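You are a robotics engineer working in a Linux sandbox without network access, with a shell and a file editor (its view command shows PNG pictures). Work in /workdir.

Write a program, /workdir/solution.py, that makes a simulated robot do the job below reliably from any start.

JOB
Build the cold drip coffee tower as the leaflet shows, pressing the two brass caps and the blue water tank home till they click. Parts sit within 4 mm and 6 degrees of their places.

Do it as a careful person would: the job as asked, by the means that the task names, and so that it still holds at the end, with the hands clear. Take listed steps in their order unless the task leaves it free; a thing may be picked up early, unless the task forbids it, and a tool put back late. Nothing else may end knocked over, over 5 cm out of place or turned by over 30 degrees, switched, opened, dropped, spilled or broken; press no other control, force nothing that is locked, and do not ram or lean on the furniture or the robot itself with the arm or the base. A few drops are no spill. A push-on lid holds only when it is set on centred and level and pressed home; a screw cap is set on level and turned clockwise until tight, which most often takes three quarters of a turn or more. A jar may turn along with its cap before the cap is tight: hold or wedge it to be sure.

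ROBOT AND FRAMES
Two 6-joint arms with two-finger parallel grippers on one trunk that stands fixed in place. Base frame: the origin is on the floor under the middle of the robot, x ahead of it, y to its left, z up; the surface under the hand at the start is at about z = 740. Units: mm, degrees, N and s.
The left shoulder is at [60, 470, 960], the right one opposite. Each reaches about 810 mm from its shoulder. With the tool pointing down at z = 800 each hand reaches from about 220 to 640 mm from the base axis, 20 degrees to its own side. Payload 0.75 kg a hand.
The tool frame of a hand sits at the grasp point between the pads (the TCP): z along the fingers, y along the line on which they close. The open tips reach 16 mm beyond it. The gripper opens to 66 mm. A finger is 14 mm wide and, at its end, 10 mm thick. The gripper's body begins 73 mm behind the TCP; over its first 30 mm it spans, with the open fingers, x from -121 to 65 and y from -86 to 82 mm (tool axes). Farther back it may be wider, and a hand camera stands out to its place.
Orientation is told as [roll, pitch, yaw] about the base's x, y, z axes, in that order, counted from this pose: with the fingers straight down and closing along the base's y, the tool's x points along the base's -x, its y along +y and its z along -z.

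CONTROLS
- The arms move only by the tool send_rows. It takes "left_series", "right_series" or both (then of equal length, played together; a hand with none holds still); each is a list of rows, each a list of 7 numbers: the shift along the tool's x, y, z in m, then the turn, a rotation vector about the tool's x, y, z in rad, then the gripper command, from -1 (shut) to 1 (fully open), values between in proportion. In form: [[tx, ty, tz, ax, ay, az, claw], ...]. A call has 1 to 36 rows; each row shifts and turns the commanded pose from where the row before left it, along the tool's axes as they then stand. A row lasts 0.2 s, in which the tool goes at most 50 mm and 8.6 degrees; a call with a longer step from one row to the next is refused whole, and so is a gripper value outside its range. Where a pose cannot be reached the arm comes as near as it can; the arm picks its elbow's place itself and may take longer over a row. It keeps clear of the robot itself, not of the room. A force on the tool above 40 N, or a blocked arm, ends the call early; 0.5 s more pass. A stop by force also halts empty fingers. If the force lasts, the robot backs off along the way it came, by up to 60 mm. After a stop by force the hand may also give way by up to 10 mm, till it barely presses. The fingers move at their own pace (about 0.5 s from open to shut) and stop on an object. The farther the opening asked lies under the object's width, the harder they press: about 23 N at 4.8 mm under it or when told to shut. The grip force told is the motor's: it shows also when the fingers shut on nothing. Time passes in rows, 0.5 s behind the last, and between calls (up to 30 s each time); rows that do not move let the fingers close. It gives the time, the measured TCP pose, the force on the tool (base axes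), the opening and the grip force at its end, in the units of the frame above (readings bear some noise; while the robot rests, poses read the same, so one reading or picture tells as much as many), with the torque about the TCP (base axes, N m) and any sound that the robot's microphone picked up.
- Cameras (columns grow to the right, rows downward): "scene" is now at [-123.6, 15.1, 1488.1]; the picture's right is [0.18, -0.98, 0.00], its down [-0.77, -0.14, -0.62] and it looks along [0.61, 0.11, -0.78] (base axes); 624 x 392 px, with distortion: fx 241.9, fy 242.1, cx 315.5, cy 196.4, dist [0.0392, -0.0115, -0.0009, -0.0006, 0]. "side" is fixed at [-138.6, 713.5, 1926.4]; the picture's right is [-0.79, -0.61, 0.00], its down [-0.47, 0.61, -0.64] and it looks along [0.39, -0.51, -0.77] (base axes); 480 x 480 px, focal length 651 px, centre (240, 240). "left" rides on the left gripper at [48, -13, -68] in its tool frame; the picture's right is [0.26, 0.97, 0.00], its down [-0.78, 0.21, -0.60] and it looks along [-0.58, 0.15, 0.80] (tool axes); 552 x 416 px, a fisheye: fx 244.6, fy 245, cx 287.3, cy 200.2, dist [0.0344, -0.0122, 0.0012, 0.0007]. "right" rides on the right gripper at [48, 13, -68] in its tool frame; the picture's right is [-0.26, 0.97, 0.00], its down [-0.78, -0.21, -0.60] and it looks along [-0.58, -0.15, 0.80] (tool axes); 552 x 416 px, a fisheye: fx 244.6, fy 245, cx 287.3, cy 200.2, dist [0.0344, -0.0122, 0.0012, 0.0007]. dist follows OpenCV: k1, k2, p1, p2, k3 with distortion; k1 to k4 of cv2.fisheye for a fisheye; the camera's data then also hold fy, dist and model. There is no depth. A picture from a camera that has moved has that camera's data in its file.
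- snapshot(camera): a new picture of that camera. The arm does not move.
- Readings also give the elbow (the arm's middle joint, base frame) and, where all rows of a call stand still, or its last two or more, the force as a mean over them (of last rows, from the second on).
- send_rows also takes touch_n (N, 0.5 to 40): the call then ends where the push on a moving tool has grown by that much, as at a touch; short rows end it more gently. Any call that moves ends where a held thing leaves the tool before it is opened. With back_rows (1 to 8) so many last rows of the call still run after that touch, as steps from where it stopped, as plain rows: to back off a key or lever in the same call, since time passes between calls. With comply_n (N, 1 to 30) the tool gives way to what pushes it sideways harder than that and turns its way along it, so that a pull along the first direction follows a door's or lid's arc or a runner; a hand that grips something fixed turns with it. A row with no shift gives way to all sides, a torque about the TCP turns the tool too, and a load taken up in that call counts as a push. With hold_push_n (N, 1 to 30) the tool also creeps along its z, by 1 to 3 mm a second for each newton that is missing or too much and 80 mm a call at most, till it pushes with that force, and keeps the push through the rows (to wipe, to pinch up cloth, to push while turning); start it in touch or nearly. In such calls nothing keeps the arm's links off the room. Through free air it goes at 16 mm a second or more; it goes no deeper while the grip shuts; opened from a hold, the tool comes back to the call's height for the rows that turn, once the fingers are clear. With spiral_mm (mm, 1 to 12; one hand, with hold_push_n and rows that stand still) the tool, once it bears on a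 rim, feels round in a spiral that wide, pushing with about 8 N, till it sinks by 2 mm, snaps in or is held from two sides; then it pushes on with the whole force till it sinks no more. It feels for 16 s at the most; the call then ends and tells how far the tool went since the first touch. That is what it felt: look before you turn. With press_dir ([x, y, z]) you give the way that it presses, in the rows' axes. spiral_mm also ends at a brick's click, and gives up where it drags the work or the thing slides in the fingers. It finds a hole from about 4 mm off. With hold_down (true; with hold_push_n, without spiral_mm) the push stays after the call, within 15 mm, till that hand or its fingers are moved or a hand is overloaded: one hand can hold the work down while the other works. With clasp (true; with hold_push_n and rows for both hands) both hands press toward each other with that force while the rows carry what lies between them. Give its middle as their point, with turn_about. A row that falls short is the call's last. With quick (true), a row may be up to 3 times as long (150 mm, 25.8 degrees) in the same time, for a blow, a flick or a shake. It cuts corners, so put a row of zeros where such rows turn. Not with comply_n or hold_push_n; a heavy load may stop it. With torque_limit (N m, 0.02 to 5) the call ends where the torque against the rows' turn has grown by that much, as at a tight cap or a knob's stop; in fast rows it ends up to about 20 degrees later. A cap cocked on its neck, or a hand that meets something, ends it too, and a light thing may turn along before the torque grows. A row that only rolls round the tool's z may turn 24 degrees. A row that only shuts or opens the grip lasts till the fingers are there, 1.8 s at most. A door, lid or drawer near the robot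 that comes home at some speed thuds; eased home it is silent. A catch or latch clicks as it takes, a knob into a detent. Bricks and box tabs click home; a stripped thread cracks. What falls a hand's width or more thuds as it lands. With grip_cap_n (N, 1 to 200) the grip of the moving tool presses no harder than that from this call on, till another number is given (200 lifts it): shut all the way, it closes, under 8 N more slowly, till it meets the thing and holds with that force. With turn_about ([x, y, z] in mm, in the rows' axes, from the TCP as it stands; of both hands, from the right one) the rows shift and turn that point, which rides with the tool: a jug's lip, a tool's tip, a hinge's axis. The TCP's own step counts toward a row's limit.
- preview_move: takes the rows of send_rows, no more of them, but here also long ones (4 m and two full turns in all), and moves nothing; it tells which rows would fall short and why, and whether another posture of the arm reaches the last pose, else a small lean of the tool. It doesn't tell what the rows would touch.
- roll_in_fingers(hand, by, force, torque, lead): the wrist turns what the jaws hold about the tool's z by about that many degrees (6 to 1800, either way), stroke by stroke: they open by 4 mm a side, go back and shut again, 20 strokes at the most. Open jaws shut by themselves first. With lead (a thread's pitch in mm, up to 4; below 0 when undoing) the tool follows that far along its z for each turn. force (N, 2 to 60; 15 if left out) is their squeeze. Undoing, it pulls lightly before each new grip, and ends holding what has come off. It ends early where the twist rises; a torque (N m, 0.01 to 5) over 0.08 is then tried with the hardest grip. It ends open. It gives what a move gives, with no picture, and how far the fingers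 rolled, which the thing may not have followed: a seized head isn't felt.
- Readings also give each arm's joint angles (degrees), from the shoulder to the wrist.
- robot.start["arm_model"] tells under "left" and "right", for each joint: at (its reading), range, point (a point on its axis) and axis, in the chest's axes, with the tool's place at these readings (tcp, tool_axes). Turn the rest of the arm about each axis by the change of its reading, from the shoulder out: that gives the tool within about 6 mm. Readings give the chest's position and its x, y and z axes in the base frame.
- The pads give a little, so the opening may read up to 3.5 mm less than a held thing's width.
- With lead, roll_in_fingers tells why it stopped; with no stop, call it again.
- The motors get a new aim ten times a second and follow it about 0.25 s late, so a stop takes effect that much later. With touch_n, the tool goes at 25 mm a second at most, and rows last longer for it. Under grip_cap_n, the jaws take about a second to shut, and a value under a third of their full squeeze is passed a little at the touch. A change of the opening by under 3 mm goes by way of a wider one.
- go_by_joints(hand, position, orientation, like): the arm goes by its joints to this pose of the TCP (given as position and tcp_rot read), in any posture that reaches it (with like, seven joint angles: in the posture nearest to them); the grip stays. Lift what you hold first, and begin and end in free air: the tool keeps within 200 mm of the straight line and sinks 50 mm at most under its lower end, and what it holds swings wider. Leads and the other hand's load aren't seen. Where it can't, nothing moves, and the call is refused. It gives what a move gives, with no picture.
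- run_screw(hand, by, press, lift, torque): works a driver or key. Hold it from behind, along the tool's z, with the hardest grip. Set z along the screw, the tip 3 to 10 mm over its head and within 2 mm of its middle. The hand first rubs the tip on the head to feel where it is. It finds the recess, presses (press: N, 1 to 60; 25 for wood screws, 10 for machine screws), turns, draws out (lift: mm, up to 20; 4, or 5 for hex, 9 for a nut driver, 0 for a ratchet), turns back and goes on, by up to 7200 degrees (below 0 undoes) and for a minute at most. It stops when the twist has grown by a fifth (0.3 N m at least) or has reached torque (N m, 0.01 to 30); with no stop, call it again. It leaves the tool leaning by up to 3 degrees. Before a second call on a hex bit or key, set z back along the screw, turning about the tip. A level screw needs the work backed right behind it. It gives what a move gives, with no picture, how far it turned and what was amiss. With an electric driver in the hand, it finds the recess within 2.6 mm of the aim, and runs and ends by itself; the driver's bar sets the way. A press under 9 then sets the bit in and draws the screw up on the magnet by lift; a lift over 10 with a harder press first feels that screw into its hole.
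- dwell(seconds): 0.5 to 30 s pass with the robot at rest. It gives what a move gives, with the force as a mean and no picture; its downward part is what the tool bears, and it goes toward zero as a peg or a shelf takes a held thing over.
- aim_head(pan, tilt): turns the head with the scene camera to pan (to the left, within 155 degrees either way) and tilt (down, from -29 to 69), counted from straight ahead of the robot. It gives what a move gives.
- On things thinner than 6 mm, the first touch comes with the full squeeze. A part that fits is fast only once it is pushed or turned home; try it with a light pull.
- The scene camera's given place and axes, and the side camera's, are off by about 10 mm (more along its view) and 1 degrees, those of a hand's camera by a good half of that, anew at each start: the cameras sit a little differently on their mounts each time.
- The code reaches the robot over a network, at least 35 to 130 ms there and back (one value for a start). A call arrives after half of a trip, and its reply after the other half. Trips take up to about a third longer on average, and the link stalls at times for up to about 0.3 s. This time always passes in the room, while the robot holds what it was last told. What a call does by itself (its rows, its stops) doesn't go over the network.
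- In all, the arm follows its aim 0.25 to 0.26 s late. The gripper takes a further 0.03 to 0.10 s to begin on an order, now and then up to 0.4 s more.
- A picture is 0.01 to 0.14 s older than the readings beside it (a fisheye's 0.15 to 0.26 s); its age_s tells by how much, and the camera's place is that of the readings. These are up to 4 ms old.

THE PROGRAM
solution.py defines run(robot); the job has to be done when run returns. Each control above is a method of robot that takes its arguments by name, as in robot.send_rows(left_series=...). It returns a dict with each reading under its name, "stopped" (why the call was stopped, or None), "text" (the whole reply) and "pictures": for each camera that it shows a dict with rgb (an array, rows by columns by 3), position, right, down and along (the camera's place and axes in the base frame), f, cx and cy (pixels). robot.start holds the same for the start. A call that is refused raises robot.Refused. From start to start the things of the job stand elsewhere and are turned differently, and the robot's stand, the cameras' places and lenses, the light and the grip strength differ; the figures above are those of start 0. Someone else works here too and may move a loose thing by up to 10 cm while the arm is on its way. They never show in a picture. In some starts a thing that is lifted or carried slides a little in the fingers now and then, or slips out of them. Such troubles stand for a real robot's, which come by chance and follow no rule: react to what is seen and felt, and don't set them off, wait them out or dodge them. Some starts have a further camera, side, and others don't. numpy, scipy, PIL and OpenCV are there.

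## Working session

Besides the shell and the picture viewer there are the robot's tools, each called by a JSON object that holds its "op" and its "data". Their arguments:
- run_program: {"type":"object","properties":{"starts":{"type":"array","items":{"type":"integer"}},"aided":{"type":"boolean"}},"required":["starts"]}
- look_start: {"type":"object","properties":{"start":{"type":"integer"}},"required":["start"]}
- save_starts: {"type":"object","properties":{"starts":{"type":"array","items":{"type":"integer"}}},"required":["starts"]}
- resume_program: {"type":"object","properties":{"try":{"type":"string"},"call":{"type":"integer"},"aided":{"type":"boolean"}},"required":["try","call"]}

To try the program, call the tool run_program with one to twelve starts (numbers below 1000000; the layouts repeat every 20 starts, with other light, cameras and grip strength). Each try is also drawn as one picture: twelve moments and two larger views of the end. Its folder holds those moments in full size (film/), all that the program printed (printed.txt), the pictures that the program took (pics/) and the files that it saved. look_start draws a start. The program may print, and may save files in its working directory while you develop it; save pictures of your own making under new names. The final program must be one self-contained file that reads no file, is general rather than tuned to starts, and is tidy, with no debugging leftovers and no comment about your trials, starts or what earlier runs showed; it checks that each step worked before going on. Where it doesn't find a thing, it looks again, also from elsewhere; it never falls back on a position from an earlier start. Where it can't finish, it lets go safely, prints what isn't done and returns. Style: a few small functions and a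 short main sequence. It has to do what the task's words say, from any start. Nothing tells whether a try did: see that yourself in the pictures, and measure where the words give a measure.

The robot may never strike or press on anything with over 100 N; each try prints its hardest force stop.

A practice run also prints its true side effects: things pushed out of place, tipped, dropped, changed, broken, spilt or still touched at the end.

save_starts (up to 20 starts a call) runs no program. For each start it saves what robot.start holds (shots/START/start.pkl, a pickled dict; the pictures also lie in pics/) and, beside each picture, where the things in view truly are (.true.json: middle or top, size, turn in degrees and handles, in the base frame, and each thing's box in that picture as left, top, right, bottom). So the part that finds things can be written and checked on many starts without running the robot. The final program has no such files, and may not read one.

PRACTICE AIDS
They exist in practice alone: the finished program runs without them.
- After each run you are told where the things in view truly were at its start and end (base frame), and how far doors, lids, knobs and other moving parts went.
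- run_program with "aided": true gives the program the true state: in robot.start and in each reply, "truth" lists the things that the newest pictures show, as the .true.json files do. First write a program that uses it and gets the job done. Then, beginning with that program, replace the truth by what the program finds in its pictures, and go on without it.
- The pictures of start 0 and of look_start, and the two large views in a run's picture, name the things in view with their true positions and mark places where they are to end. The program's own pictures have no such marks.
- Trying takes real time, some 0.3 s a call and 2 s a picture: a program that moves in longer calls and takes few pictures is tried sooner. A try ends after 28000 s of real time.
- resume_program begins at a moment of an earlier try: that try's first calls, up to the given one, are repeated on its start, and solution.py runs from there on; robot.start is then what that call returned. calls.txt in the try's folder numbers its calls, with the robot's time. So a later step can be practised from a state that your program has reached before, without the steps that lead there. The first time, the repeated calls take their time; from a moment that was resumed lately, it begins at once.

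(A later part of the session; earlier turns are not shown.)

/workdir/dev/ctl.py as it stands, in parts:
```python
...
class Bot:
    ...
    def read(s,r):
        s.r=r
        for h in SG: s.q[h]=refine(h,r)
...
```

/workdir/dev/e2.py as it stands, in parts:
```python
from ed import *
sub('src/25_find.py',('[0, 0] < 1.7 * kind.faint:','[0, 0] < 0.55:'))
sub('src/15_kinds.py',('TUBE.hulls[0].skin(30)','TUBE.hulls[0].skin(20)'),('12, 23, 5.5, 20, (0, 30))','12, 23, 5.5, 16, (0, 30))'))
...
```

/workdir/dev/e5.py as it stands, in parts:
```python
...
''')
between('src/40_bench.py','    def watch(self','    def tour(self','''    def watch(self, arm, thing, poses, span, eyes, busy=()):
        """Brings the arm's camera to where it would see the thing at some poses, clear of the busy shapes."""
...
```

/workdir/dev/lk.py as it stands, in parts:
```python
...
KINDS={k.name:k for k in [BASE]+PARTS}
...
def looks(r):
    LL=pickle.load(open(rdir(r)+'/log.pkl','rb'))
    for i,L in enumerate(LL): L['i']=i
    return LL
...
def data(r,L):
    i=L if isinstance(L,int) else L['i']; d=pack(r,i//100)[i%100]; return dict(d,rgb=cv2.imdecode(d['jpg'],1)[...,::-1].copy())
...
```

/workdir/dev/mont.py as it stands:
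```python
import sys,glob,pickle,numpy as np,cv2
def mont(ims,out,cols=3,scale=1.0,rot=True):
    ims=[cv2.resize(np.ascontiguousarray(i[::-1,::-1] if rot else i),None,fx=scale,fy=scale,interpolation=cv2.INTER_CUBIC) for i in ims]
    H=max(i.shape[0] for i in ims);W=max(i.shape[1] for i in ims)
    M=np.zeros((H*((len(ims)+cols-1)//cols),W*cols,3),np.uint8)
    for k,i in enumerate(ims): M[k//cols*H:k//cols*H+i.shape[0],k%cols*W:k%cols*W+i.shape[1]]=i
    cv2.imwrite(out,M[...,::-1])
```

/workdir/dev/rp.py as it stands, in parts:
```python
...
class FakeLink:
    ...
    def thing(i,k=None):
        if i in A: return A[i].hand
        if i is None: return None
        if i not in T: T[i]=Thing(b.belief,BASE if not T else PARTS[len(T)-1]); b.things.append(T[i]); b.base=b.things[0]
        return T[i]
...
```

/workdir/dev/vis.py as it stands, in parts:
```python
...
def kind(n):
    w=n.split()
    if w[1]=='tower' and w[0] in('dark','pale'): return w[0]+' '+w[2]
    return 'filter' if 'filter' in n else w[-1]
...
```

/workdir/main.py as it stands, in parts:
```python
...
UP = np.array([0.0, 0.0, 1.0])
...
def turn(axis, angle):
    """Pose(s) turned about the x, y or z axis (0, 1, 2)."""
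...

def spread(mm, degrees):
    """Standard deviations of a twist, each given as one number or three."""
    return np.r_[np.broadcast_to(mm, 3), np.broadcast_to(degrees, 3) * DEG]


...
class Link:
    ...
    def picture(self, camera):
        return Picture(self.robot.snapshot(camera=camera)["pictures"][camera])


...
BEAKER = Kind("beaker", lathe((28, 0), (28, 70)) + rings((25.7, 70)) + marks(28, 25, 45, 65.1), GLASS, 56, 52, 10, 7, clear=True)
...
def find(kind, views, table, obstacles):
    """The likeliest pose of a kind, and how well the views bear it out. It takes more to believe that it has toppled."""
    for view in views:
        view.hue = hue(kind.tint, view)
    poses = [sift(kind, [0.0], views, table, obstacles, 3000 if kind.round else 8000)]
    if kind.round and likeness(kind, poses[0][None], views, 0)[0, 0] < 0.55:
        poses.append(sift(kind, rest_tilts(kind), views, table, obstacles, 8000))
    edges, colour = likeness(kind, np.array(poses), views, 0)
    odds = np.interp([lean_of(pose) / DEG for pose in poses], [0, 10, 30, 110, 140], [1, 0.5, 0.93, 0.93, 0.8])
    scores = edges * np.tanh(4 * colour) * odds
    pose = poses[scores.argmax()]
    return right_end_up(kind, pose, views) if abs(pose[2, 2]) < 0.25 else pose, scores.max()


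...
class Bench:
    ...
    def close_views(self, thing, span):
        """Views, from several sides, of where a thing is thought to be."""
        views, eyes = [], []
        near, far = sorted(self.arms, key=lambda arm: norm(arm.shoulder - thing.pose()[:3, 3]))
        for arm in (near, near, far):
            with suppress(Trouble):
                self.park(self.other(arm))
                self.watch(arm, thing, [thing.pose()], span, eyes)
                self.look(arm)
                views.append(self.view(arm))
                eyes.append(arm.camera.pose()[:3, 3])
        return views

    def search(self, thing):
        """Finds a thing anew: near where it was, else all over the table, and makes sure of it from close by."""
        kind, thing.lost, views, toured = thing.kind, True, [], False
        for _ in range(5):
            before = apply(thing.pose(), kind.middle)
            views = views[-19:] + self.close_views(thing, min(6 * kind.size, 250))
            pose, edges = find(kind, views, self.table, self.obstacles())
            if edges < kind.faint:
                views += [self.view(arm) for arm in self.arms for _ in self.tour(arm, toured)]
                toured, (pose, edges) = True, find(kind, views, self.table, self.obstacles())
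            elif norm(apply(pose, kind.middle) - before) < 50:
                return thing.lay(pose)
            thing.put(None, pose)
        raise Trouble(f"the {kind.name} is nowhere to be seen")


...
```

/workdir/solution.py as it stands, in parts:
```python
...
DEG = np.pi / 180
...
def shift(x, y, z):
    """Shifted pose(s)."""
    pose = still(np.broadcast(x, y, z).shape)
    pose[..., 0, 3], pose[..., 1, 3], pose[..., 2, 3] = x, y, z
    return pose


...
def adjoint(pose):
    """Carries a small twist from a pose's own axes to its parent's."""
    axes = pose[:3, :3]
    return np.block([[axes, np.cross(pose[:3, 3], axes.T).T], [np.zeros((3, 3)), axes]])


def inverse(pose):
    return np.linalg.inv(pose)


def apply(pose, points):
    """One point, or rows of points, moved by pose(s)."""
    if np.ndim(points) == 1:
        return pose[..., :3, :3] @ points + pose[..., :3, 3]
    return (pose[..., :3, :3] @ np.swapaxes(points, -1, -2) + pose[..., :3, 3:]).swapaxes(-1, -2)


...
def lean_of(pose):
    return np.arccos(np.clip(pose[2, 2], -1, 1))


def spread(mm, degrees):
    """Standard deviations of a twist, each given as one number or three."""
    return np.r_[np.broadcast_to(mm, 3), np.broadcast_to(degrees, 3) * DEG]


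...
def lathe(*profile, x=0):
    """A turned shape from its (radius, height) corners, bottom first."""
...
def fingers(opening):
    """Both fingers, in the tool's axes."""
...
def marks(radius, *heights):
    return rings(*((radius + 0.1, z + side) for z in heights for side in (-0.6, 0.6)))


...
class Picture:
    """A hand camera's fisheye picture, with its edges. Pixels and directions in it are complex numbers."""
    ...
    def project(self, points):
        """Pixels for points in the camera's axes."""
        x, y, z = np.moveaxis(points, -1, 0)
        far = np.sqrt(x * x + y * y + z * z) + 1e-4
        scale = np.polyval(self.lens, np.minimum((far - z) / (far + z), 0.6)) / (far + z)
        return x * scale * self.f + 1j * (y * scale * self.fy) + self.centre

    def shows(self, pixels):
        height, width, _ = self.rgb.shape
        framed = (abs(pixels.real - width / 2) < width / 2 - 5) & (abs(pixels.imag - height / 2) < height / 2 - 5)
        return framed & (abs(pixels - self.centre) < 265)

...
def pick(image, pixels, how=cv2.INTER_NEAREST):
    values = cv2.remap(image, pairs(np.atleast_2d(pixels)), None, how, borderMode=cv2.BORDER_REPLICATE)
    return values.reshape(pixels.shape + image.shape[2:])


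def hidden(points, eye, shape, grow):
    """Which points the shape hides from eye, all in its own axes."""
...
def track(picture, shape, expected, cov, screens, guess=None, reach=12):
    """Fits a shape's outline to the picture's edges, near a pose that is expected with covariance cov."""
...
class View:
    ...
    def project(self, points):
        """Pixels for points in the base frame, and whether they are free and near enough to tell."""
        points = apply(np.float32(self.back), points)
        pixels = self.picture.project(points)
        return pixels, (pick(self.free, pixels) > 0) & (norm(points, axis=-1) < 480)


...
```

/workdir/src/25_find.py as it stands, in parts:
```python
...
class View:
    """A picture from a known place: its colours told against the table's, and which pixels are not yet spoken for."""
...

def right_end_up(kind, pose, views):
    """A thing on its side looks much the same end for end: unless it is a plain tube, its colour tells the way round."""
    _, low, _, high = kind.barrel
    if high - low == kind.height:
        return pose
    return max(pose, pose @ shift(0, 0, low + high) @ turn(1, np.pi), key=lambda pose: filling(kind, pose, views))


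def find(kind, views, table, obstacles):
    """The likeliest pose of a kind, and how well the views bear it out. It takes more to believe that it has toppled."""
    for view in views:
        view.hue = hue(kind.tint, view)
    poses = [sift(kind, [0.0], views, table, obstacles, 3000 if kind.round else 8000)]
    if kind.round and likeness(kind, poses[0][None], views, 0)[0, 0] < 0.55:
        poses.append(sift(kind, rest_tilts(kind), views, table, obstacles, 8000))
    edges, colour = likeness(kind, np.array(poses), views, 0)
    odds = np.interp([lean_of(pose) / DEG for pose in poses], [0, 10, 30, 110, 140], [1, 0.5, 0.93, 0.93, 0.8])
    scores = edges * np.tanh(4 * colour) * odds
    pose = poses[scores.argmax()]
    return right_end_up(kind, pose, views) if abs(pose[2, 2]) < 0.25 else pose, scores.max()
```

```bash
cd /workdir && cmp solution.py good_056.py && echo same && cat > dev/t_fl2.py <<'E'
import os; os.environ['OPENBLAS_NUM_THREADS']='1'
import sys; sys.path[:0]=['/workdir/dev','/workdir']
from lk import *
from multiprocessing import Pool
cv2.setNumThreads(1)
SYM=lathe((28,0),(28,70))+marks(28,25,45)
def ridge(pic,local,z,sc):
    eye=inverse(local)[:3,3]; a=np.arctan2(eye[1],eye[0])+np.linspace(-1,1,31)*0.8*np.arccos(min(28/np.hypot(*eye[:2]),1))
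    P=np.c_[28.1*np.cos(a),28.1*np.sin(a),z+0*a]
    keep=pic.shows(pic.project(apply(local,P)))
    for s,pl in sc:
        b=inverse(pl); keep&=~hidden(apply(b@local,P),b[:3,3],s,1.0)
    if keep.sum()<8: return np.nan
    tones,light=pic.tones(); best=[]
    for d in np.arange(-1.5,1.6,.25):
        lo,mid,hi=(pick(tones,pic.project(apply(local,P[keep]+[0,0,d+e])),cv2.INTER_LINEAR) for e in (-1.8,0,1.8))
        best.append(np.median(np.maximum(((mid-lo)*(mid-hi)).sum(1),0)**.5))
    return max(best)
def one(r):
    out=[]
    try: LL=looks(r)
    except Exception: return out
    for L in LL:
        ids=[i for i,t in enumerate(L['things']) if t[0]=='beaker']
        if not ids: continue
        i=ids[0]; k,p,s,held,placed,lost=L['things'][i]
        if placed: break
        if L['focus']!=i and not (L['fn']=='close_views' and lost): continue
        if lost:
            nxt=[M for M in LL[L['i']:] if M['focus']==i and M['fn']=='come_over']
            if not nxt or nxt[0]['i']-L['i']>4: continue
            p=nxt[0]['things'][i][1]
        pic=Picture(data(r,L)); back=inverse(L['cam'])
        sc=[(fingers(L['opening']),back@L['hand'])]+[(KINDS[t[0]].shape,back@t[1]) for j,t in enumerate(L['things']) if j!=i and not t[5] and not KINDS[t[0]].clear]
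        c=adjoint(shift(0,0,35))*spread(2,2); cov=c@c.T
        f=track(pic,SYM,back@p,cov,sc); eye=inverse(f.pose)[:3,3]-[0,0,35]
        v=[ridge(pic,f.pose,z,sc) for z in (4.9,25,45,65.1)]
        out.append(f"{r[-3:]} L{L['i']} {L['fn']:11s} lean {lean_of(p)/DEG:3.0f} d{norm(eye):3.0f} el{np.arcsin(eye[2]/norm(eye))/DEG:+3.0f} {f.support:.2f} {np.array(v)} diff {v[3]-v[0]:+.0f}")
    return out
if __name__=='__main__':
    with Pool(2) as P:
        for o in P.imap(one,sys.argv[1:]): print('\n'.join(o))
E
python3 dev/t_fl2.py 057_start50{4,5,6,7,8,9} | grep -v -E "line_up|enter|seat|grip|leave_at"
```

```text
same
504 L37 come_over   lean   0 d108 el+44 0.61 [ nan  nan 25.9 19.2] diff +nan
504 L38 come_over   lean   0 d113 el+43 0.64 [ nan  nan 17.5 17.3] diff +nan
504 L40 take        lean   1 d 86 el+22 0.56 [ 1.7 20.6 29.7 49.3] diff +48
504 L42 lay_down    lean  89 d127 el+14 0.51 [ 0.2 34.9 25.2 16.6] diff +16
504 L43 close_views lean  89 d252 el+54 0.45 [0.  1.7 0.  0. ] diff +0
504 L44 close_views lean  89 d251 el+20 0.52 [ 0.  10.8 16.5 15.3] diff +15
504 L45 close_views lean  89 d248 el-55 0.52 [0. 0. 0. 0.] diff +0
504 L46 come_over   lean  89 d132 el+12 0.52 [ 1.  26.4 26.6 31. ] diff +30
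504 L47 come_over   lean  90 d131 el+15 0.50 [ 0.1 28.1 26.4 24.6] diff +24
504 L49 take        lean  90 d 87 el+18 0.67 [ 1.8 36.  27.4 23.4] diff +22
504 L50 change_view lean   0 d 86 el+19 0.56 [ 0.  38.9  8.8 56.6] diff +57
504 L51 change_view lean   1 d191 el+14 0.30 [0. 8. 3. 5.] diff +5
504 L56 check       lean   1 d108 el+41 0.79 [ nan  nan 40.7 40.2] diff +nan
504 L57 check       lean   1 d206 el+18 0.37 [nan 3.9 8.2 3. ] diff +nan
505 L39 come_over   lean   0 d 86 el+32 0.68 [ nan  nan 12.6 16.7] diff +nan
505 L40 come_over   lean   0 d 89 el+32 0.67 [ nan  nan 16.8 15.9] diff +nan
505 L42 take        lean   0 d 73 el +2 0.61 [ 5.3 15.6 58.2 47.6] diff +42
505 L44 lay_down    lean  90 d124 el +1 0.56 [ 1.4 48.2 43.7 43.4] diff +42
505 L45 close_views lean  90 d248 el-55 0.47 [0. 0. 0. 0.] diff +0
505 L46 close_views lean  90 d251 el-22 0.39 [ 0.9  8.5 11.7  9.7] diff +9
505 L47 close_views lean  90 d251 el +2 0.32 [ 2.5 25.3 26.3 32.2] diff +30
505 L48 come_over   lean  90 d121 el +2 0.55 [ 1.2 41.1 37.9 39.3] diff +38
505 L49 come_over   lean  90 d120 el +2 0.55 [ 1.4 46.9 35.1 37.3] diff +36
505 L51 take        lean  90 d 73 el +6 0.60 [ 2.4 25.4 27.4 43.1] diff +41
505 L52 change_view lean   1 d 73 el +6 0.61 [ 7.2 15.2 26.7 48. ] diff +41
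505 L53 change_view lean   1 d194 el+33 0.44 [9.3 0.  2.5 2.7] diff -7
505 L58 check       lean   5 d 94 el+33 0.65 [ nan  nan  nan 18.6] diff +nan
505 L59 check       lean   4 d209 el+33 0.54 [nan 7.3 4.  3.3] diff +nan
506 L37 come_over   lean   0 d149 el+79 0.89 [0. 0. 0. 0.] diff +0
506 L38 come_over   lean   0 d149 el+79 0.85 [0. 0. 0. 0.] diff +0
506 L40 take        lean   0 d103 el+73 0.56 [0. 0. 0. 0.] diff +0
506 L42 lay_down    lean  88 d123 el+51 0.53 [2.2 2.1 6.8 8.5] diff +6
506 L43 close_views lean  92 d254 el-67 0.55 [0. 0. 0. 0.] diff +0
506 L44 close_views lean  92 d257 el -8 0.49 [16.8 15.5 13.1  0. ] diff -17
506 L45 close_views lean  92 d254 el-68 0.61 [0. 0. 0. 0.] diff +0
506 L46 come_over   lean  92 d133 el-56 0.56 [0.  0.  3.3 1. ] diff +1
506 L47 come_over   lean  91 d130 el-54 0.58 [0.5 1.5 2.1 0.7] diff +0
506 L48 come_over   lean  91 d133 el-56 0.58 [0.8 2.4 0.  1.4] diff +1
506 L50 take        lean  94 d116 el-76 0.74 [0. 0. 0. 0.] diff +0
506 L52 lay_down    lean  91 d130 el-58 0.46 [0.  6.  5.4 0. ] diff +0
506 L53 come_over   lean  90 d144 el +7 0.55 [35.  34.7 24.4  3.9] diff -31
506 L54 come_over   lean  90 d142 el +6 0.53 [36.6 41.7 26.8  3.3] diff -33
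506 L56 take        lean  89 d 96 el +7 0.50 [42.4 25.9 14.5  0.4] diff -42
506 L57 change_view lean   0 d 96 el +7 0.52 [24.3 23.9 43.3  0. ] diff -24
506 L58 change_view lean   0 d162 el +1 0.38 [ 9.9 20.1 15.6  1.2] diff -9
506 L65 check       lean   0 d108 el+29 0.58 [ nan  nan 24.4  1.8] diff +nan
506 L66 check       lean   0 d161 el+12 0.49 [ nan  7.1 17.5  0.7] diff +nan
507 L37 come_over   lean   0 d107 el+25 0.55 [ nan  nan 17.6 10. ] diff +nan
507 L39 take        lean   0 d 98 el +1 0.47 [ 2.6  6.1 40.4 27.9] diff +25
507 L41 lay_down    lean  90 d148 el +1 0.51 [ 3.5 43.3 38.6 45.3] diff +42
507 L42 close_views lean  89 d258 el-65 0.46 [0. 0. 0. 0.] diff +0
507 L43 close_views lean  89 d253 el-17 0.48 [ 0.  16.  19.3 16.1] diff +16
507 L44 close_views lean  89 d257 el+39 0.39 [0.  1.7 0.  0. ] diff +0
507 L45 come_over   lean  89 d145 el +1 0.51 [ 3.  40.8 41.3 40.8] diff +38
507 L46 come_over   lean  89 d145 el -0 0.51 [ 4.9 43.2 42.1 43.4] diff +38
507 L48 take        lean  89 d 94 el +1 0.51 [11.5 40.  40.9 31.6] diff +20
507 L49 change_view lean   0 d 94 el +1 0.60 [ 9.6 40.7 70.8 51.4] diff +42
507 L50 change_view lean   0 d197 el +5 0.27 [ 0. 19.  0. 11.] diff +11
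507 L61 check       lean   0 d107 el+30 0.54 [ nan  nan 49.3 21.4] diff +nan
507 L62 check       lean   0 d198 el+11 0.39 [ nan  7.2  9.6 11.6] diff +nan
508 L37 come_over   lean   0 d102 el+34 0.53 [ nan  nan 25.4 18.2] diff +nan
508 L38 come_over   lean   0 d105 el+42 0.58 [nan nan nan  1.] diff +nan
508 L40 take        lean   0 d 82 el+13 0.62 [ 6.9 41.1 43.2 70.4] diff +63
508 L42 lay_down    lean  89 d126 el+10 0.54 [ 0.  34.6 26.2 21.2] diff +21
508 L43 close_views lean  90 d255 el+69 0.63 [0. 0. 0. 0.] diff +0
508 L44 close_views lean  90 d252 el +3 0.36 [ 1.7 28.2 26.2 25.8] diff +24
508 L45 close_views lean  90 d246 el-44 0.22 [0.  0.  0.  0.7] diff +1
508 L46 come_over   lean  90 d127 el +9 0.56 [ 0.  34.8 27.  19.5] diff +20
508 L47 come_over   lean  89 d126 el +9 0.51 [ 0.  37.  23.6 11.6] diff +12
508 L49 take        lean  90 d 80 el+13 0.62 [ 0.  37.2 29.9 16.6] diff +17
508 L50 change_view lean   0 d 80 el+13 0.58 [ 0.  15.1 52.2 66.5] diff +67
508 L51 change_view lean   0 d196 el +4 0.25 [ 0.  10.7  8.5 17. ] diff +17
508 L56 check       lean   0 d102 el+41 0.70 [ nan  nan  nan 24.1] diff +nan
508 L57 check       lean   0 d199 el+11 0.37 [nan 5.5 5.5 5.4] diff +nan
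509 L34 come_over   lean   0 d117 el+41 0.62 [ nan 14.3 27.4 34.5] diff +nan
509 L35 come_over   lean   0 d117 el+43 0.64 [ nan  6.7 28.2 33.3] diff +nan
509 L37 take        lean   0 d 90 el+22 0.57 [ 0.  27.3 19.3 14.2] diff +14
509 L39 lay_down    lean  89 d138 el+15 0.54 [ 0.  22.3 16.7 11.7] diff +12
509 L40 close_views lean  88 d260 el+64 0.54 [0. 0. 0. 0.] diff +0
509 L41 close_views lean  88 d249 el+15 0.56 [ 0.  13.8 13.3 10.5] diff +10
509 L42 close_views lean  88 d250 el-35 0.35 [0.  0.9 3.3 1.7] diff +2
509 L43 come_over   lean  88 d139 el+15 0.54 [ 0.  22.  17.9 12.2] diff +12
509 L44 come_over   lean  89 d138 el+15 0.56 [ 0.  19.3 19.1 10.6] diff +11
509 L46 take        lean  90 d 93 el+22 0.66 [ 0.  35.3 18.2 21.7] diff +22
509 L47 change_view lean   0 d 94 el+23 0.56 [10.5 17.4 13.5 42.9] diff +32
509 L48 change_view lean   0 d196 el+16 0.38 [0.  7.3 3.9 4.7] diff +5
509 L59 check       lean   1 d118 el+45 0.79 [ nan  4.6 23.  30.7] diff +nan
```

```bash
cd /workdir && cp -r src src_056 && python3 - <<'E'
import re
p='src/25_find.py'; s=open(p).read()
a=s.index('def right_end_up'); b=s.index('def find(')
s=s[:a]+'''def mouth_mark(kind, pose, views):
    """How plainly the views show a thin line where the beaker has its mark, just under its mouth."""
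    total, heights = 0, kind.height - np.arange(0.75, 9.3, 0.25)[:, None]
    for view in views:
        x, y, _ = inverse(view.back @ pose)[:3, 3]
        angles = np.arctan2(y, x) + np.linspace(-1, 1, 31)
        pixels, free = view.project((pose @ turn(2, angles) @ shift(kind.width / 2, 0, heights))[..., :3, 3])
        tones = pick(view.picture.tones()[0], pixels, cv2.INTER_LINEAR)
        line = ((tones[7:-7] - tones[:-14]) * (tones[7:-7] - tones[14:])).sum(-1) * free[7:-7]
        total += np.sqrt(max(np.median(line, 1).max(), 0))
    return total


def right_end_up(kind, pose, views):
    """A thing on its side looks much the same end for end: its colour or, for the beaker, its mark tells the way round."""
    _, low, _, high = kind.barrel
    cue = mouth_mark if kind is BEAKER else filling
    return max(pose, pose @ shift(0, 0, low + high) @ turn(1, np.pi), key=lambda pose: cue(kind, pose, views))


'''+s[b:]
open(p,'w').write(s)
E
python3 build.py; cat > dev/t_fl3.py <<'E'
import os; os.environ['OPENBLAS_NUM_THREADS']='1'
import sys; sys.path[:0]=['/workdir/dev','/workdir']
from lk import *
from multiprocessing import Pool
cv2.setNumThreads(1)
F=shift(0,0,70)@turn(1,np.pi)
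def one(r):
    out=[]; LL=looks(r); groups=[]
    for L in LL:
        b=[t for t in L['things'] if t[0]=='beaker']
        if b and b[0][5] and L['fn']=='close_views':
            if groups and groups[-1][-1]['i']==L['i']-1 and len(groups[-1])<3: groups[-1].append(L)
            else: groups.append([L])
    for g in groups:
        T=[t for L in g for t in L['truth'] if 'beaker' in t['name']]
        if not T or not 60<T[-1]['tilt']<120: continue
        for seed in range(4):
            views=[]
            for L in g:
                ob=[(KINDS[t[0]].shape,t[1]) for t in L['things'] if not t[5]]
                views.append(View(Picture(data(r,L)),L['cam'],[(fingers(L['opening']),L['hand'])]+ob))
            pose,sc=find(BEAKER,views,(np.array([200,-640]),np.array([800,600])),ob)
            out.append(f"{r} L{g[0]['i']} n{len(g)} sc {sc:.2f} miss {norm(apply(pose,BEAKER.middle)-T[-1]['centre']):.0f} axis {pose[:3,2]} cue {mouth_mark(BEAKER,pose,views):.0f} vs {mouth_mark(BEAKER,pose@F,views):.0f}")
        out.append('   truth '+str({k:v for k,v in T[-1].items() if k not in('name','box')})[:230])
    return out
if __name__=='__main__':
    with Pool(2) as P:
        for o in P.imap(one,sys.argv[1:]):
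            if o: print('\n'.join(o))
E
time python3 dev/t_fl3.py 057_start50{4,5,6,7,8,9} $(cd runs; ls -d 054_* 055_*); grep -h TOPPLED runs/057*/detail.txt | grep beaker
```

```text
057_start504 L43 n3 sc 0.39 miss 3 axis [-0.   1.   0.1] cue 8 vs 0
057_start504 L43 n3 sc 0.39 miss 2 axis [-0.  1.  0.] cue 14 vs 0
057_start504 L43 n3 sc 0.39 miss 2 axis [-0.  1.  0.] cue 16 vs 0
057_start504 L43 n3 sc 0.39 miss 3 axis [-0.   1.   0.1] cue 11 vs 0
   truth {'centre': [313.0, 84.0, 768.0], 'size': [56.0, 56.0, 70.0], 'yaw': 0.0, 'tilt': 90, 'foot_top_z': [728.0, 807.0]}
057_start505 L45 n3 sc 0.38 miss 4 axis [ 0.  1. -0.] cue 41 vs 4
057_start505 L45 n3 sc 0.37 miss 5 axis [-0.  1. -0.] cue 25 vs 4
057_start505 L45 n3 sc 0.37 miss 4 axis [-0.  1. -0.] cue 41 vs 4
057_start505 L45 n3 sc 0.38 miss 4 axis [-0.  1. -0.] cue 32 vs 4
   truth {'centre': [311.0, -20.0, 767.0], 'size': [56.0, 56.0, 70.0], 'yaw': -180.0, 'tilt': 90, 'foot_top_z': [734.0, 800.0]}
057_start506 L43 n3 sc 0.42 miss 5 axis [-1.  0.  0.] cue 17 vs 0
057_start506 L43 n3 sc 0.41 miss 5 axis [-1.  0.  0.] cue 18 vs 0
057_start506 L43 n3 sc 0.42 miss 5 axis [-1.  0.  0.] cue 17 vs 0
057_start506 L43 n3 sc 0.42 miss 5 axis [-1.  0.  0.] cue 18 vs 0
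   truth {'centre': [588.0, -6.0, 768.0], 'size': [56.0, 56.0, 70.0], 'yaw': -90.0, 'tilt': 90, 'foot_top_z': [730.0, 806.0]}
057_start507 L42 n3 sc 0.34 miss 4 axis [-0. -1.  0.] cue 19 vs 2
057_start507 L42 n3 sc 0.34 miss 5 axis [-0. -1.  0.] cue 17 vs 2
057_start507 L42 n3 sc 0.35 miss 2 axis [ 0. -1. -0.] cue 20 vs 0
057_start507 L42 n3 sc 0.35 miss 2 axis [ 0. -1.  0.] cue 20 vs 0
   truth {'centre': [326.0, 177.0, 767.0], 'size': [56.0, 56.0, 70.0], 'yaw': 179.0, 'tilt': 90, 'foot_top_z': [734.0, 800.0]}
057_start508 L43 n3 sc 0.36 miss 3 axis [0.7 0.7 0. ] cue 24 vs 1
057_start508 L43 n3 sc 0.37 miss 3 axis [0.7 0.7 0. ] cue 13 vs 0
057_start508 L43 n3 sc 0.37 miss 3 axis [0.7 0.7 0. ] cue 8 vs 0
057_start508 L43 n3 sc 0.36 miss 3 axis [0.7 0.7 0. ] cue 15 vs 1
   truth {'centre': [299.0, 126.0, 768.0], 'size': [56.0, 56.0, 70.0], 'yaw': 135.0, 'tilt': 90, 'foot_top_z': [737.0, 799.0]}
057_start509 L40 n3 sc 0.38 miss 4 axis [ 0.  1. -0.] cue 22 vs 0
057_start509 L40 n3 sc 0.39 miss 4 axis [ 0.  1. -0.] cue 21 vs 0
057_start509 L40 n3 sc 0.38 miss 4 axis [0. 1. 0.] cue 21 vs 0
057_start509 L40 n3 sc 0.39 miss 4 axis [ 0.  1. -0.] cue 22 vs 0
   truth {'centre': [498.0, 38.0, 768.0], 'size': [56.0, 56.0, 70.0], 'yaw': -1.0, 'tilt': 90, 'foot_top_z': [730.0, 806.0]}
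054_start468 L38 n3 sc 0.23 miss 173 axis [ 0.1  0.9 -0.5] cue 0 vs 0
054_start468 L38 n3 sc 0.23 miss 189 axis [-1.  -0.  -0.3] cue 0 vs 0
054_start468 L38 n3 sc 0.22 miss 146 axis [ 0.   1.  -0.2] cue 0 vs 0
054_start468 L38 n3 sc 0.25 miss 151 axis [ 0.1  0.9 -0.5] cue 0 vs 0
   truth {'centre': [385.0, 276.0, 768.0], 'size': [56.0, 56.0, 70.0], 'yaw': 58.0, 'tilt': 90, 'foot_top_z': [728.0, 807.0]}
054_start468 L41 n3 sc 0.33 miss 4 axis [-0.9  0.5  0. ] cue 6 vs 0
054_start468 L41 n3 sc 0.34 miss 5 axis [-0.9  0.4 -0. ] cue 0 vs 0
054_start468 L41 n3 sc 0.34 miss 4 axis [-0.9  0.5  0. ] cue 7 vs 0
054_start468 L41 n3 sc 0.33 miss 5 axis [-0.9  0.4 -0. ] cue 0 vs 0
   truth {'centre': [385.0, 276.0, 768.0], 'size': [56.0, 56.0, 70.0], 'yaw': 58.0, 'tilt': 90, 'foot_top_z': [728.0, 807.0]}
054_start468 L44 n3 sc 0.21 miss 112 axis [ 0.  0. -1.] cue 0 vs 0
054_start468 L44 n3 sc 0.29 miss 77 axis [-0.1  1.  -0.2] cue 0 vs 0
054_start468 L44 n3 sc 0.30 miss 77 axis [-0.1  1.  -0.2] cue 0 vs 0
054_start468 L44 n3 sc 0.29 miss 76 axis [-0.1  1.  -0.2] cue 0 vs 0
   truth {'centre': [385.0, 276.0, 768.0], 'size': [56.0, 56.0, 70.0], 'yaw': 58.0, 'tilt': 90, 'foot_top_z': [728.0, 807.0]}
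054_start468 L47 n3 sc 0.29 miss 6 axis [-0.8  0.6  0. ] cue 12 vs 1
054_start468 L47 n3 sc 0.29 miss 5 axis [-0.8  0.5  0. ] cue 16 vs 1
054_start468 L47 n3 sc 0.28 miss 5 axis [-0.8  0.5  0. ] cue 14 vs 1
054_start468 L47 n3 sc 0.29 miss 5 axis [-0.8  0.5  0. ] cue 16 vs 2
   truth {'centre': [385.0, 276.0, 768.0], 'size': [56.0, 56.0, 70.0], 'yaw': 58.0, 'tilt': 90, 'foot_top_z': [728.0, 807.0]}
054_start471 L50 n3 sc 0.30 miss 2 axis [1.  0.1 0. ] cue 0 vs 0
054_start471 L50 n3 sc 0.28 miss 5 axis [ 1.   0.2 -0. ] cue 0 vs 0
054_start471 L50 n3 sc 0.34 miss 375 axis [ 0.6  0.4 -0.7] cue 0 vs 0
054_start471 L50 n3 sc 0.33 miss 376 axis [ 0.6  0.3 -0.7] cue 0 vs 0
   truth {'centre': [602.0, -173.0, 768.0], 'size': [56.0, 56.0, 70.0], 'yaw': 95.0, 'tilt': 90, 'foot_top_z': [729.0, 807.0]}
054_start471 L53 n3 sc 0.38 miss 5 axis [1.  0.1 0.1] cue 0 vs 0
054_start471 L53 n3 sc 0.38 miss 5 axis [1.  0.1 0.1] cue 0 vs 0
054_start471 L53 n3 sc 0.39 miss 5 axis [1.  0.1 0.1] cue 0 vs 0
054_start471 L53 n3 sc 0.38 miss 5 axis [1.  0.1 0.1] cue 0 vs 0
   truth {'centre': [602.0, -173.0, 768.0], 'size': [56.0, 56.0, 70.0], 'yaw': 95.0, 'tilt': 90, 'foot_top_z': [729.0, 807.0]}
055_start480 L55 n3 sc 0.47 miss 8 axis [-0.6 -0.8 -0. ] cue 5 vs 1
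055_start480 L55 n3 sc 0.47 miss 7 axis [-0.6 -0.8 -0. ] cue 4 vs 0
055_start480 L55 n3 sc 0.46 miss 7 axis [-0.6 -0.8 -0. ] cue 5 vs 0
055_start480 L55 n3 sc 0.46 miss 6 axis [ 0.6  0.8 -0. ] cue 0 vs 0
   truth {'centre': [272.0, -232.0, 768.0], 'size': [56.0, 56.0, 70.0], 'yaw': 145.0, 'tilt': 91, 'foot_top_z': [739.0, 796.0]}
055_start480 L58 n3 sc 0.44 miss 10 axis [-0.6 -0.8 -0.1] cue 13 vs 0
055_start480 L58 n3 sc 0.45 miss 10 axis [-0.6 -0.8 -0.1] cue 13 vs 0
055_start480 L58 n3 sc 0.44 miss 10 axis [-0.6 -0.8 -0.1] cue 14 vs 0
055_start480 L58 n3 sc 0.44 miss 10 axis [-0.6 -0.8 -0.1] cue 9 vs 0
   truth {'centre': [272.0, -232.0, 768.0], 'size': [56.0, 56.0, 70.0], 'yaw': 145.0, 'tilt': 91, 'foot_top_z': [739.0, 796.0]}
055_start491 L44 n3 sc 0.36 miss 3 axis [-0.4 -0.9 -0. ] cue 40 vs 9
055_start491 L44 n3 sc 0.37 miss 3 axis [-0.4 -0.9 -0. ] cue 37 vs 10
055_start491 L44 n3 sc 0.34 miss 5 axis [-0.4 -0.9  0.1] cue 29 vs 9
055_start491 L44 n3 sc 0.35 miss 5 axis [-0.4 -0.9  0.1] cue 39 vs 9
   truth {'centre': [567.0, -206.0, 768.0], 'size': [56.0, 56.0, 70.0], 'yaw': 157.0, 'tilt': 90, 'foot_top_z': [733.0, 803.0]}
055_start491 L47 n3 sc 0.36 miss 2 axis [-0.4 -0.9 -0. ] cue 5 vs 5
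055_start491 L47 n3 sc 0.36 miss 2 axis [-0.4 -0.9 -0.1] cue 19 vs 3
055_start491 L47 n3 sc 0.36 miss 2 axis [-0.4 -0.9 -0. ] cue 8 vs 4
055_start491 L47 n3 sc 0.36 miss 2 axis [-0.4 -0.9 -0.1] cue 18 vs 3
   truth {'centre': [567.0, -206.0, 768.0], 'size': [56.0, 56.0, 70.0], 'yaw': 157.0, 'tilt': 90, 'foot_top_z': [733.0, 803.0]}
055_start491 L66 n3 sc 0.37 miss 2 axis [-0.4 -0.9  0. ] cue 21 vs 3
055_start491 L66 n3 sc 0.39 miss 2 axis [-0.4 -0.9  0. ] cue 21 vs 2
055_start491 L66 n3 sc 0.39 miss 2 axis [-0.4 -0.9  0. ] cue 20 vs 2
055_start491 L66 n3 sc 0.38 miss 2 axis [-0.4 -0.9  0. ] cue 12 vs 2
   truth {'centre': [567.0, -206.0, 768.0], 'size': [56.0, 56.0, 70.0], 'yaw': 157.0, 'tilt': 90, 'foot_top_z': [733.0, 803.0]}
055_start491 L69 n3 sc 0.39 miss 2 axis [-0.4 -0.9  0. ] cue 28 vs 4
055_start491 L69 n3 sc 0.40 miss 2 axis [-0.4 -0.9 -0. ] cue 26 vs 4
055_start491 L69 n3 sc 0.40 miss 3 axis [-0.4 -0.9  0. ] cue 27 vs 2
055_start491 L69 n3 sc 0.40 miss 2 axis [-0.4 -0.9  0. ] cue 29 vs 2
   truth {'centre': [567.0, -206.0, 768.0], 'size': [56.0, 56.0, 70.0], 'yaw': 157.0, 'tilt': 90, 'foot_top_z': [733.0, 803.0]}
055_start491 L72 n3 sc 0.35 miss 3 axis [-0.4 -0.9  0. ] cue 26 vs 3
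055_start491 L72 n3 sc 0.35 miss 2 axis [-0.4 -0.9 -0. ] cue 27 vs 4
055_start491 L72 n3 sc 0.34 miss 3 axis [-0.4 -0.9  0. ] cue 27 vs 5
055_start491 L72 n3 sc 0.36 miss 2 axis [-0.4 -0.9 -0. ] cue 22 vs 5
   truth {'centre': [567.0, -206.0, 768.0], 'size': [56.0, 56.0, 70.0], 'yaw': 157.0, 'tilt': 90, 'foot_top_z': [733.0, 803.0]}
055_start491 L75 n3 sc 0.40 miss 2 axis [-0.4 -0.9 -0. ] cue 28 vs 3
055_start491 L75 n3 sc 0.41 miss 2 axis [-0.4 -0.9  0. ] cue 29 vs 2
055_start491 L75 n3 sc 0.41 miss 2 axis [-0.4 -0.9 -0. ] cue 27 vs 3
055_start491 L75 n3 sc 0.41 miss 2 axis [-0.4 -0.9 -0. ] cue 28 vs 3
   truth {'centre': [567.0, -206.0, 768.0], 'size': [56.0, 56.0, 70.0], 'yaw': 157.0, 'tilt': 90, 'foot_top_z': [733.0, 803.0]}
055_start491 L78 n3 sc 0.41 miss 2 axis [-0.4 -0.9  0. ] cue 22 vs 3
055_start491 L78 n3 sc 0.41 miss 2 axis [-0.4 -0.9 -0. ] cue 20 vs 4
055_start491 L78 n3 sc 0.41 miss 2 axis [-0.4 -0.9  0. ] cue 23 vs 3
055_start491 L78 n3 sc 0.40 miss 2 axis [-0.4 -0.9  0. ] cue 24 vs 3
   truth {'centre': [567.0, -206.0, 768.0], 'size': [56.0, 56.0, 70.0], 'yaw': 157.0, 'tilt': 90, 'foot_top_z': [733.0, 803.0]}
* c105 TOPPLED beaker [315. 53. 768.] axis [0. 1. 0.]
* c106 TOPPLED beaker [315. -52. 768.] axis [0. 1. 0.]
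* c103 TOPPLED beaker [622. -0. 768.] axis [-1. 0. 0.]
* c102 TOPPLED beaker [315. 217. 768.] axis [-0. -1. 0.]
* c101 TOPPLED beaker [278.2 98.2 768.] axis [0.7 0.7 0.]
* c94 TOPPLED beaker [495. 8. 768.] axis [0. 1. 0.]
real	0m41.343s
user	0m59.468s
sys	0m2.612s
```

```bash
cd /workdir && grep -n "def plan_view" -A42 src/30_plan.py; grep -n -E "beaker" runs/055_start491/detail.txt | grep -v MOVED | grep -E "PRINT|take|found|search" | cut -c1-150 | head -24
```

```text
170:def plan_view(arm, points, span, obstacles, screens, eyes):
171-    """A pose of the hand from which its camera sees the points from about a span away, and from another side than eyes."""
172-    middle = points.mean(0)
173-    choices = np.arange(-180, 180, 12), (0, 10, 20, 35, 50, 65), (130, 160, 200, 250, 320, 400), (68, 80, 92)
174-    turns, dips, spans, aims = np.array(list(product(*choices))).T
175-    hands = (shift(*middle) @ turn(2, turns * DEG) @ turn(1, dips * DEG) @ shift(-spans, 0, 0) @ turn(1, -aims * DEG) @ TOOL_DOWN
176-             @ shift(*-arm.camera.local[:3, 3]))
177-    costs = strain(arm.solve(hands) - arm.offset) + np.abs(spans - span) / 30 + ((dips - 10) / 30) ** 2 + (aims - 68) / 50
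178-    for eye in eyes:
179-        costs += 6 * np.cos(turns * DEG - np.arctan2(*(middle - eye)[1::-1])) ** 2
180-    able, best = np.flatnonzero(np.isfinite(costs)), (np.inf, None)
181-    gap = gaps(body_points(arm, arm.solve(hands[able]), np.zeros((0, 3))), obstacles)
182-    costs[able] += np.where(gap > 18, (40 - gap) / 5, np.inf)
183-    for k in np.argsort(costs):
184-        if costs[k] < best[0]:
185-            best = min(best, (costs[k] + 15 * unseen(arm, hands[k], points, screens), hands[k]), key=lambda pair: pair[0])
186-    if best[1] is None:
187-        raise Trouble("there is no place to look from")
188-    return best[1]
189-
190-
191-def body_points(arm, path, load):
192-    """Points on the hand, its load and the forearm, for each set of joint angles."""
193-    _, elbow, _, tool = arm.frames(path)
194-    return np.float32(np.concatenate([apply(tool, np.vstack([hand_points(arm.grip), load])), apply(elbow, FOREARM_SKIN)], 1))
195-
196-
197-def paced(arm, stops, step):
198-    """Joint angles through the stops, so that the hand goes about a step at a time, and gently at the ends."""
199-    fine = np.vstack([np.linspace(a, b, 20) for a, b in zip(stops, stops[1:])])
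200-    lengths = np.maximum(norm(np.diff(arm.tool(fine)[:, :3, 3], axis=0), axis=1), 280 * np.abs(np.diff(fine, axis=0)).max(1))
201-    along = np.r_[0, np.cumsum(lengths)]
202-    share = np.linspace(0, 1, int(1.3 * along[-1] / step) + 3)[1:]
203-    share -= 0.45 * np.sin(2 * np.pi * share) / (2 * np.pi)
204-    return np.array([np.interp(share * along[-1], along, angles) for angles in fine.T]).T
205-
206-
207-def plan_route(arm, goal, load, obstacles, room):
208-    """Joint angles that bring the hand and its load, well clear of everything, to a pose with at least so much room."""
209-    ends = np.array([arm.hand.pose(), goal])
210-    first, last = arm.q, arm.solve(goal)
211-    if np.isnan(last).any():
212-        raise Trouble("the place is out of reach")
74:c95 take beaker right cost 0.8 RELAY at [619.5 -140. 739.8] lean 0 hand tilt 35/35
77:c105 L43 take r j0.2/0.0 beaker 0.61/911 d0.9/0.4 e[2.6 -1. 0.4] lean 0.4/0 foot 46 rel [0.3 -0. -0.1] [-0.1 -0.2 -0.1] op 54.5 F[0. 1. -6.]
79:* c108 PRINT beaker: slipped
80:c110 search beaker
89:* c125 found beaker e[2.1 -1.6 1.1] lean 91.8/90 foot -7
109:c166 search beaker
114:* c174 found beaker e[1.8 -1.1 0.3] lean 90.5/90 foot -7
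116:c174 search beaker
121:* c182 found beaker e[1.8 -1.3 0.3] lean 90.6/90 foot -7
123:c182 search beaker
128:* c190 found beaker e[1.9 -1.4 0.3] lean 90.5/90 foot -7
130:c190 search beaker
135:* c198 found beaker e[2.2 -0.8 0.4] lean 89.4/90 foot -7
137:c198 search beaker
142:* c206 found beaker e[1.8 -1.9 0.4] lean 90.7/90 foot -7
144:* c206 PRINT Not done: beaker, dark post, dark post, dark shelf, funnel, filter, dish, pale post, pale post, pale shelf, cap, cap, nozzle, tank, l
```

```bash
cd /workdir && python3 - <<'E'
def sub(p,*pairs):
    s=open(p).read()
    for a,b in pairs:
        assert s.count(a)==1,(p,a,s.count(a)); s=s.replace(a,b)
    open(p,'w').write(s)
sub('src/00_head.py',('def spread(mm, degrees):','def on_its_side(pose):\n    return abs(pose[2, 2]) < 0.25\n\n\ndef spread(mm, degrees):'))
sub('src/25_find.py',('if abs(pose[2, 2]) < 0.25 else pose','if on_its_side(pose) else pose'))
sub('src/40_bench.py',
('''        """Views, from several sides, of where a thing is thought to be."""
        views, eyes = [], []
''','''        """Views, from several sides, of where a thing is thought to be. If it lies, the first looks across its axis."""
        views, eyes = [], [apply(thing.pose(), 1000 * UP)] if on_its_side(thing.pose()) else []
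'''),
('''            before = apply(thing.pose(), kind.middle)
''','''            before = thing.pose()
'''),
('''            elif norm(apply(pose, kind.middle) - before) < 50:
''','''            elif norm(apply(pose - before, kind.middle)) < 50 and (on_its_side(before) or not on_its_side(pose)):
'''))
E
python3 build.py && diff good_056.py main.py; cp dev/x_lay.py solution.py
```

```text
84a85,88
> def on_its_side(pose):
>     return abs(pose[2, 2]) < 0.25
> 
> 
994a999,1011
> def mouth_mark(kind, pose, views):
>     """How plainly the views show a thin line where the beaker has its mark, just under its mouth."""
>     total, heights = 0, kind.height - np.arange(0.75, 9.3, 0.25)[:, None]
>     for view in views:
>         x, y, _ = inverse(view.back @ pose)[:3, 3]
>         angles = np.arctan2(y, x) + np.linspace(-1, 1, 31)
>         pixels, free = view.project((pose @ turn(2, angles) @ shift(kind.width / 2, 0, heights))[..., :3, 3])
>         tones = pick(view.picture.tones()[0], pixels, cv2.INTER_LINEAR)
>         line = ((tones[7:-7] - tones[:-14]) * (tones[7:-7] - tones[14:])).sum(-1) * free[7:-7]
>         total += np.sqrt(max(np.median(line, 1).max(), 0))
>     return total
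> 
> 
996c1013
<     """A thing on its side looks much the same end for end: unless it is a plain tube, its colour tells the way round."""
---
>     """A thing on its side looks much the same end for end: its colour or, for the beaker, its mark tells the way round."""
998,1000c1015,1016
<     if high - low == kind.height:
<         return pose
<     return max(pose, pose @ shift(0, 0, low + high) @ turn(1, np.pi), key=lambda pose: filling(kind, pose, views))
---
>     cue = mouth_mark if kind is BEAKER else filling
>     return max(pose, pose @ shift(0, 0, low + high) @ turn(1, np.pi), key=lambda pose: cue(kind, pose, views))
1014c1030
<     return right_end_up(kind, pose, views) if abs(pose[2, 2]) < 0.25 else pose, scores.max()
---
>     return right_end_up(kind, pose, views) if on_its_side(pose) else pose, scores.max()
1474,1475c1490,1491
<         """Views, from several sides, of where a thing is thought to be."""
<         views, eyes = [], []
---
>         """Views, from several sides, of where a thing is thought to be. If it lies, the first looks across its axis."""
>         views, eyes = [], [apply(thing.pose(), 1000 * UP)] if on_its_side(thing.pose()) else []
1490c1506
<             before = apply(thing.pose(), kind.middle)
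---
>             before = thing.pose()
1496c1512
<             elif norm(apply(pose, kind.middle) - before) < 50:
---
>             elif norm(apply(pose - before, kind.middle)) < 50 and (on_its_side(before) or not on_its_side(pose)):
```

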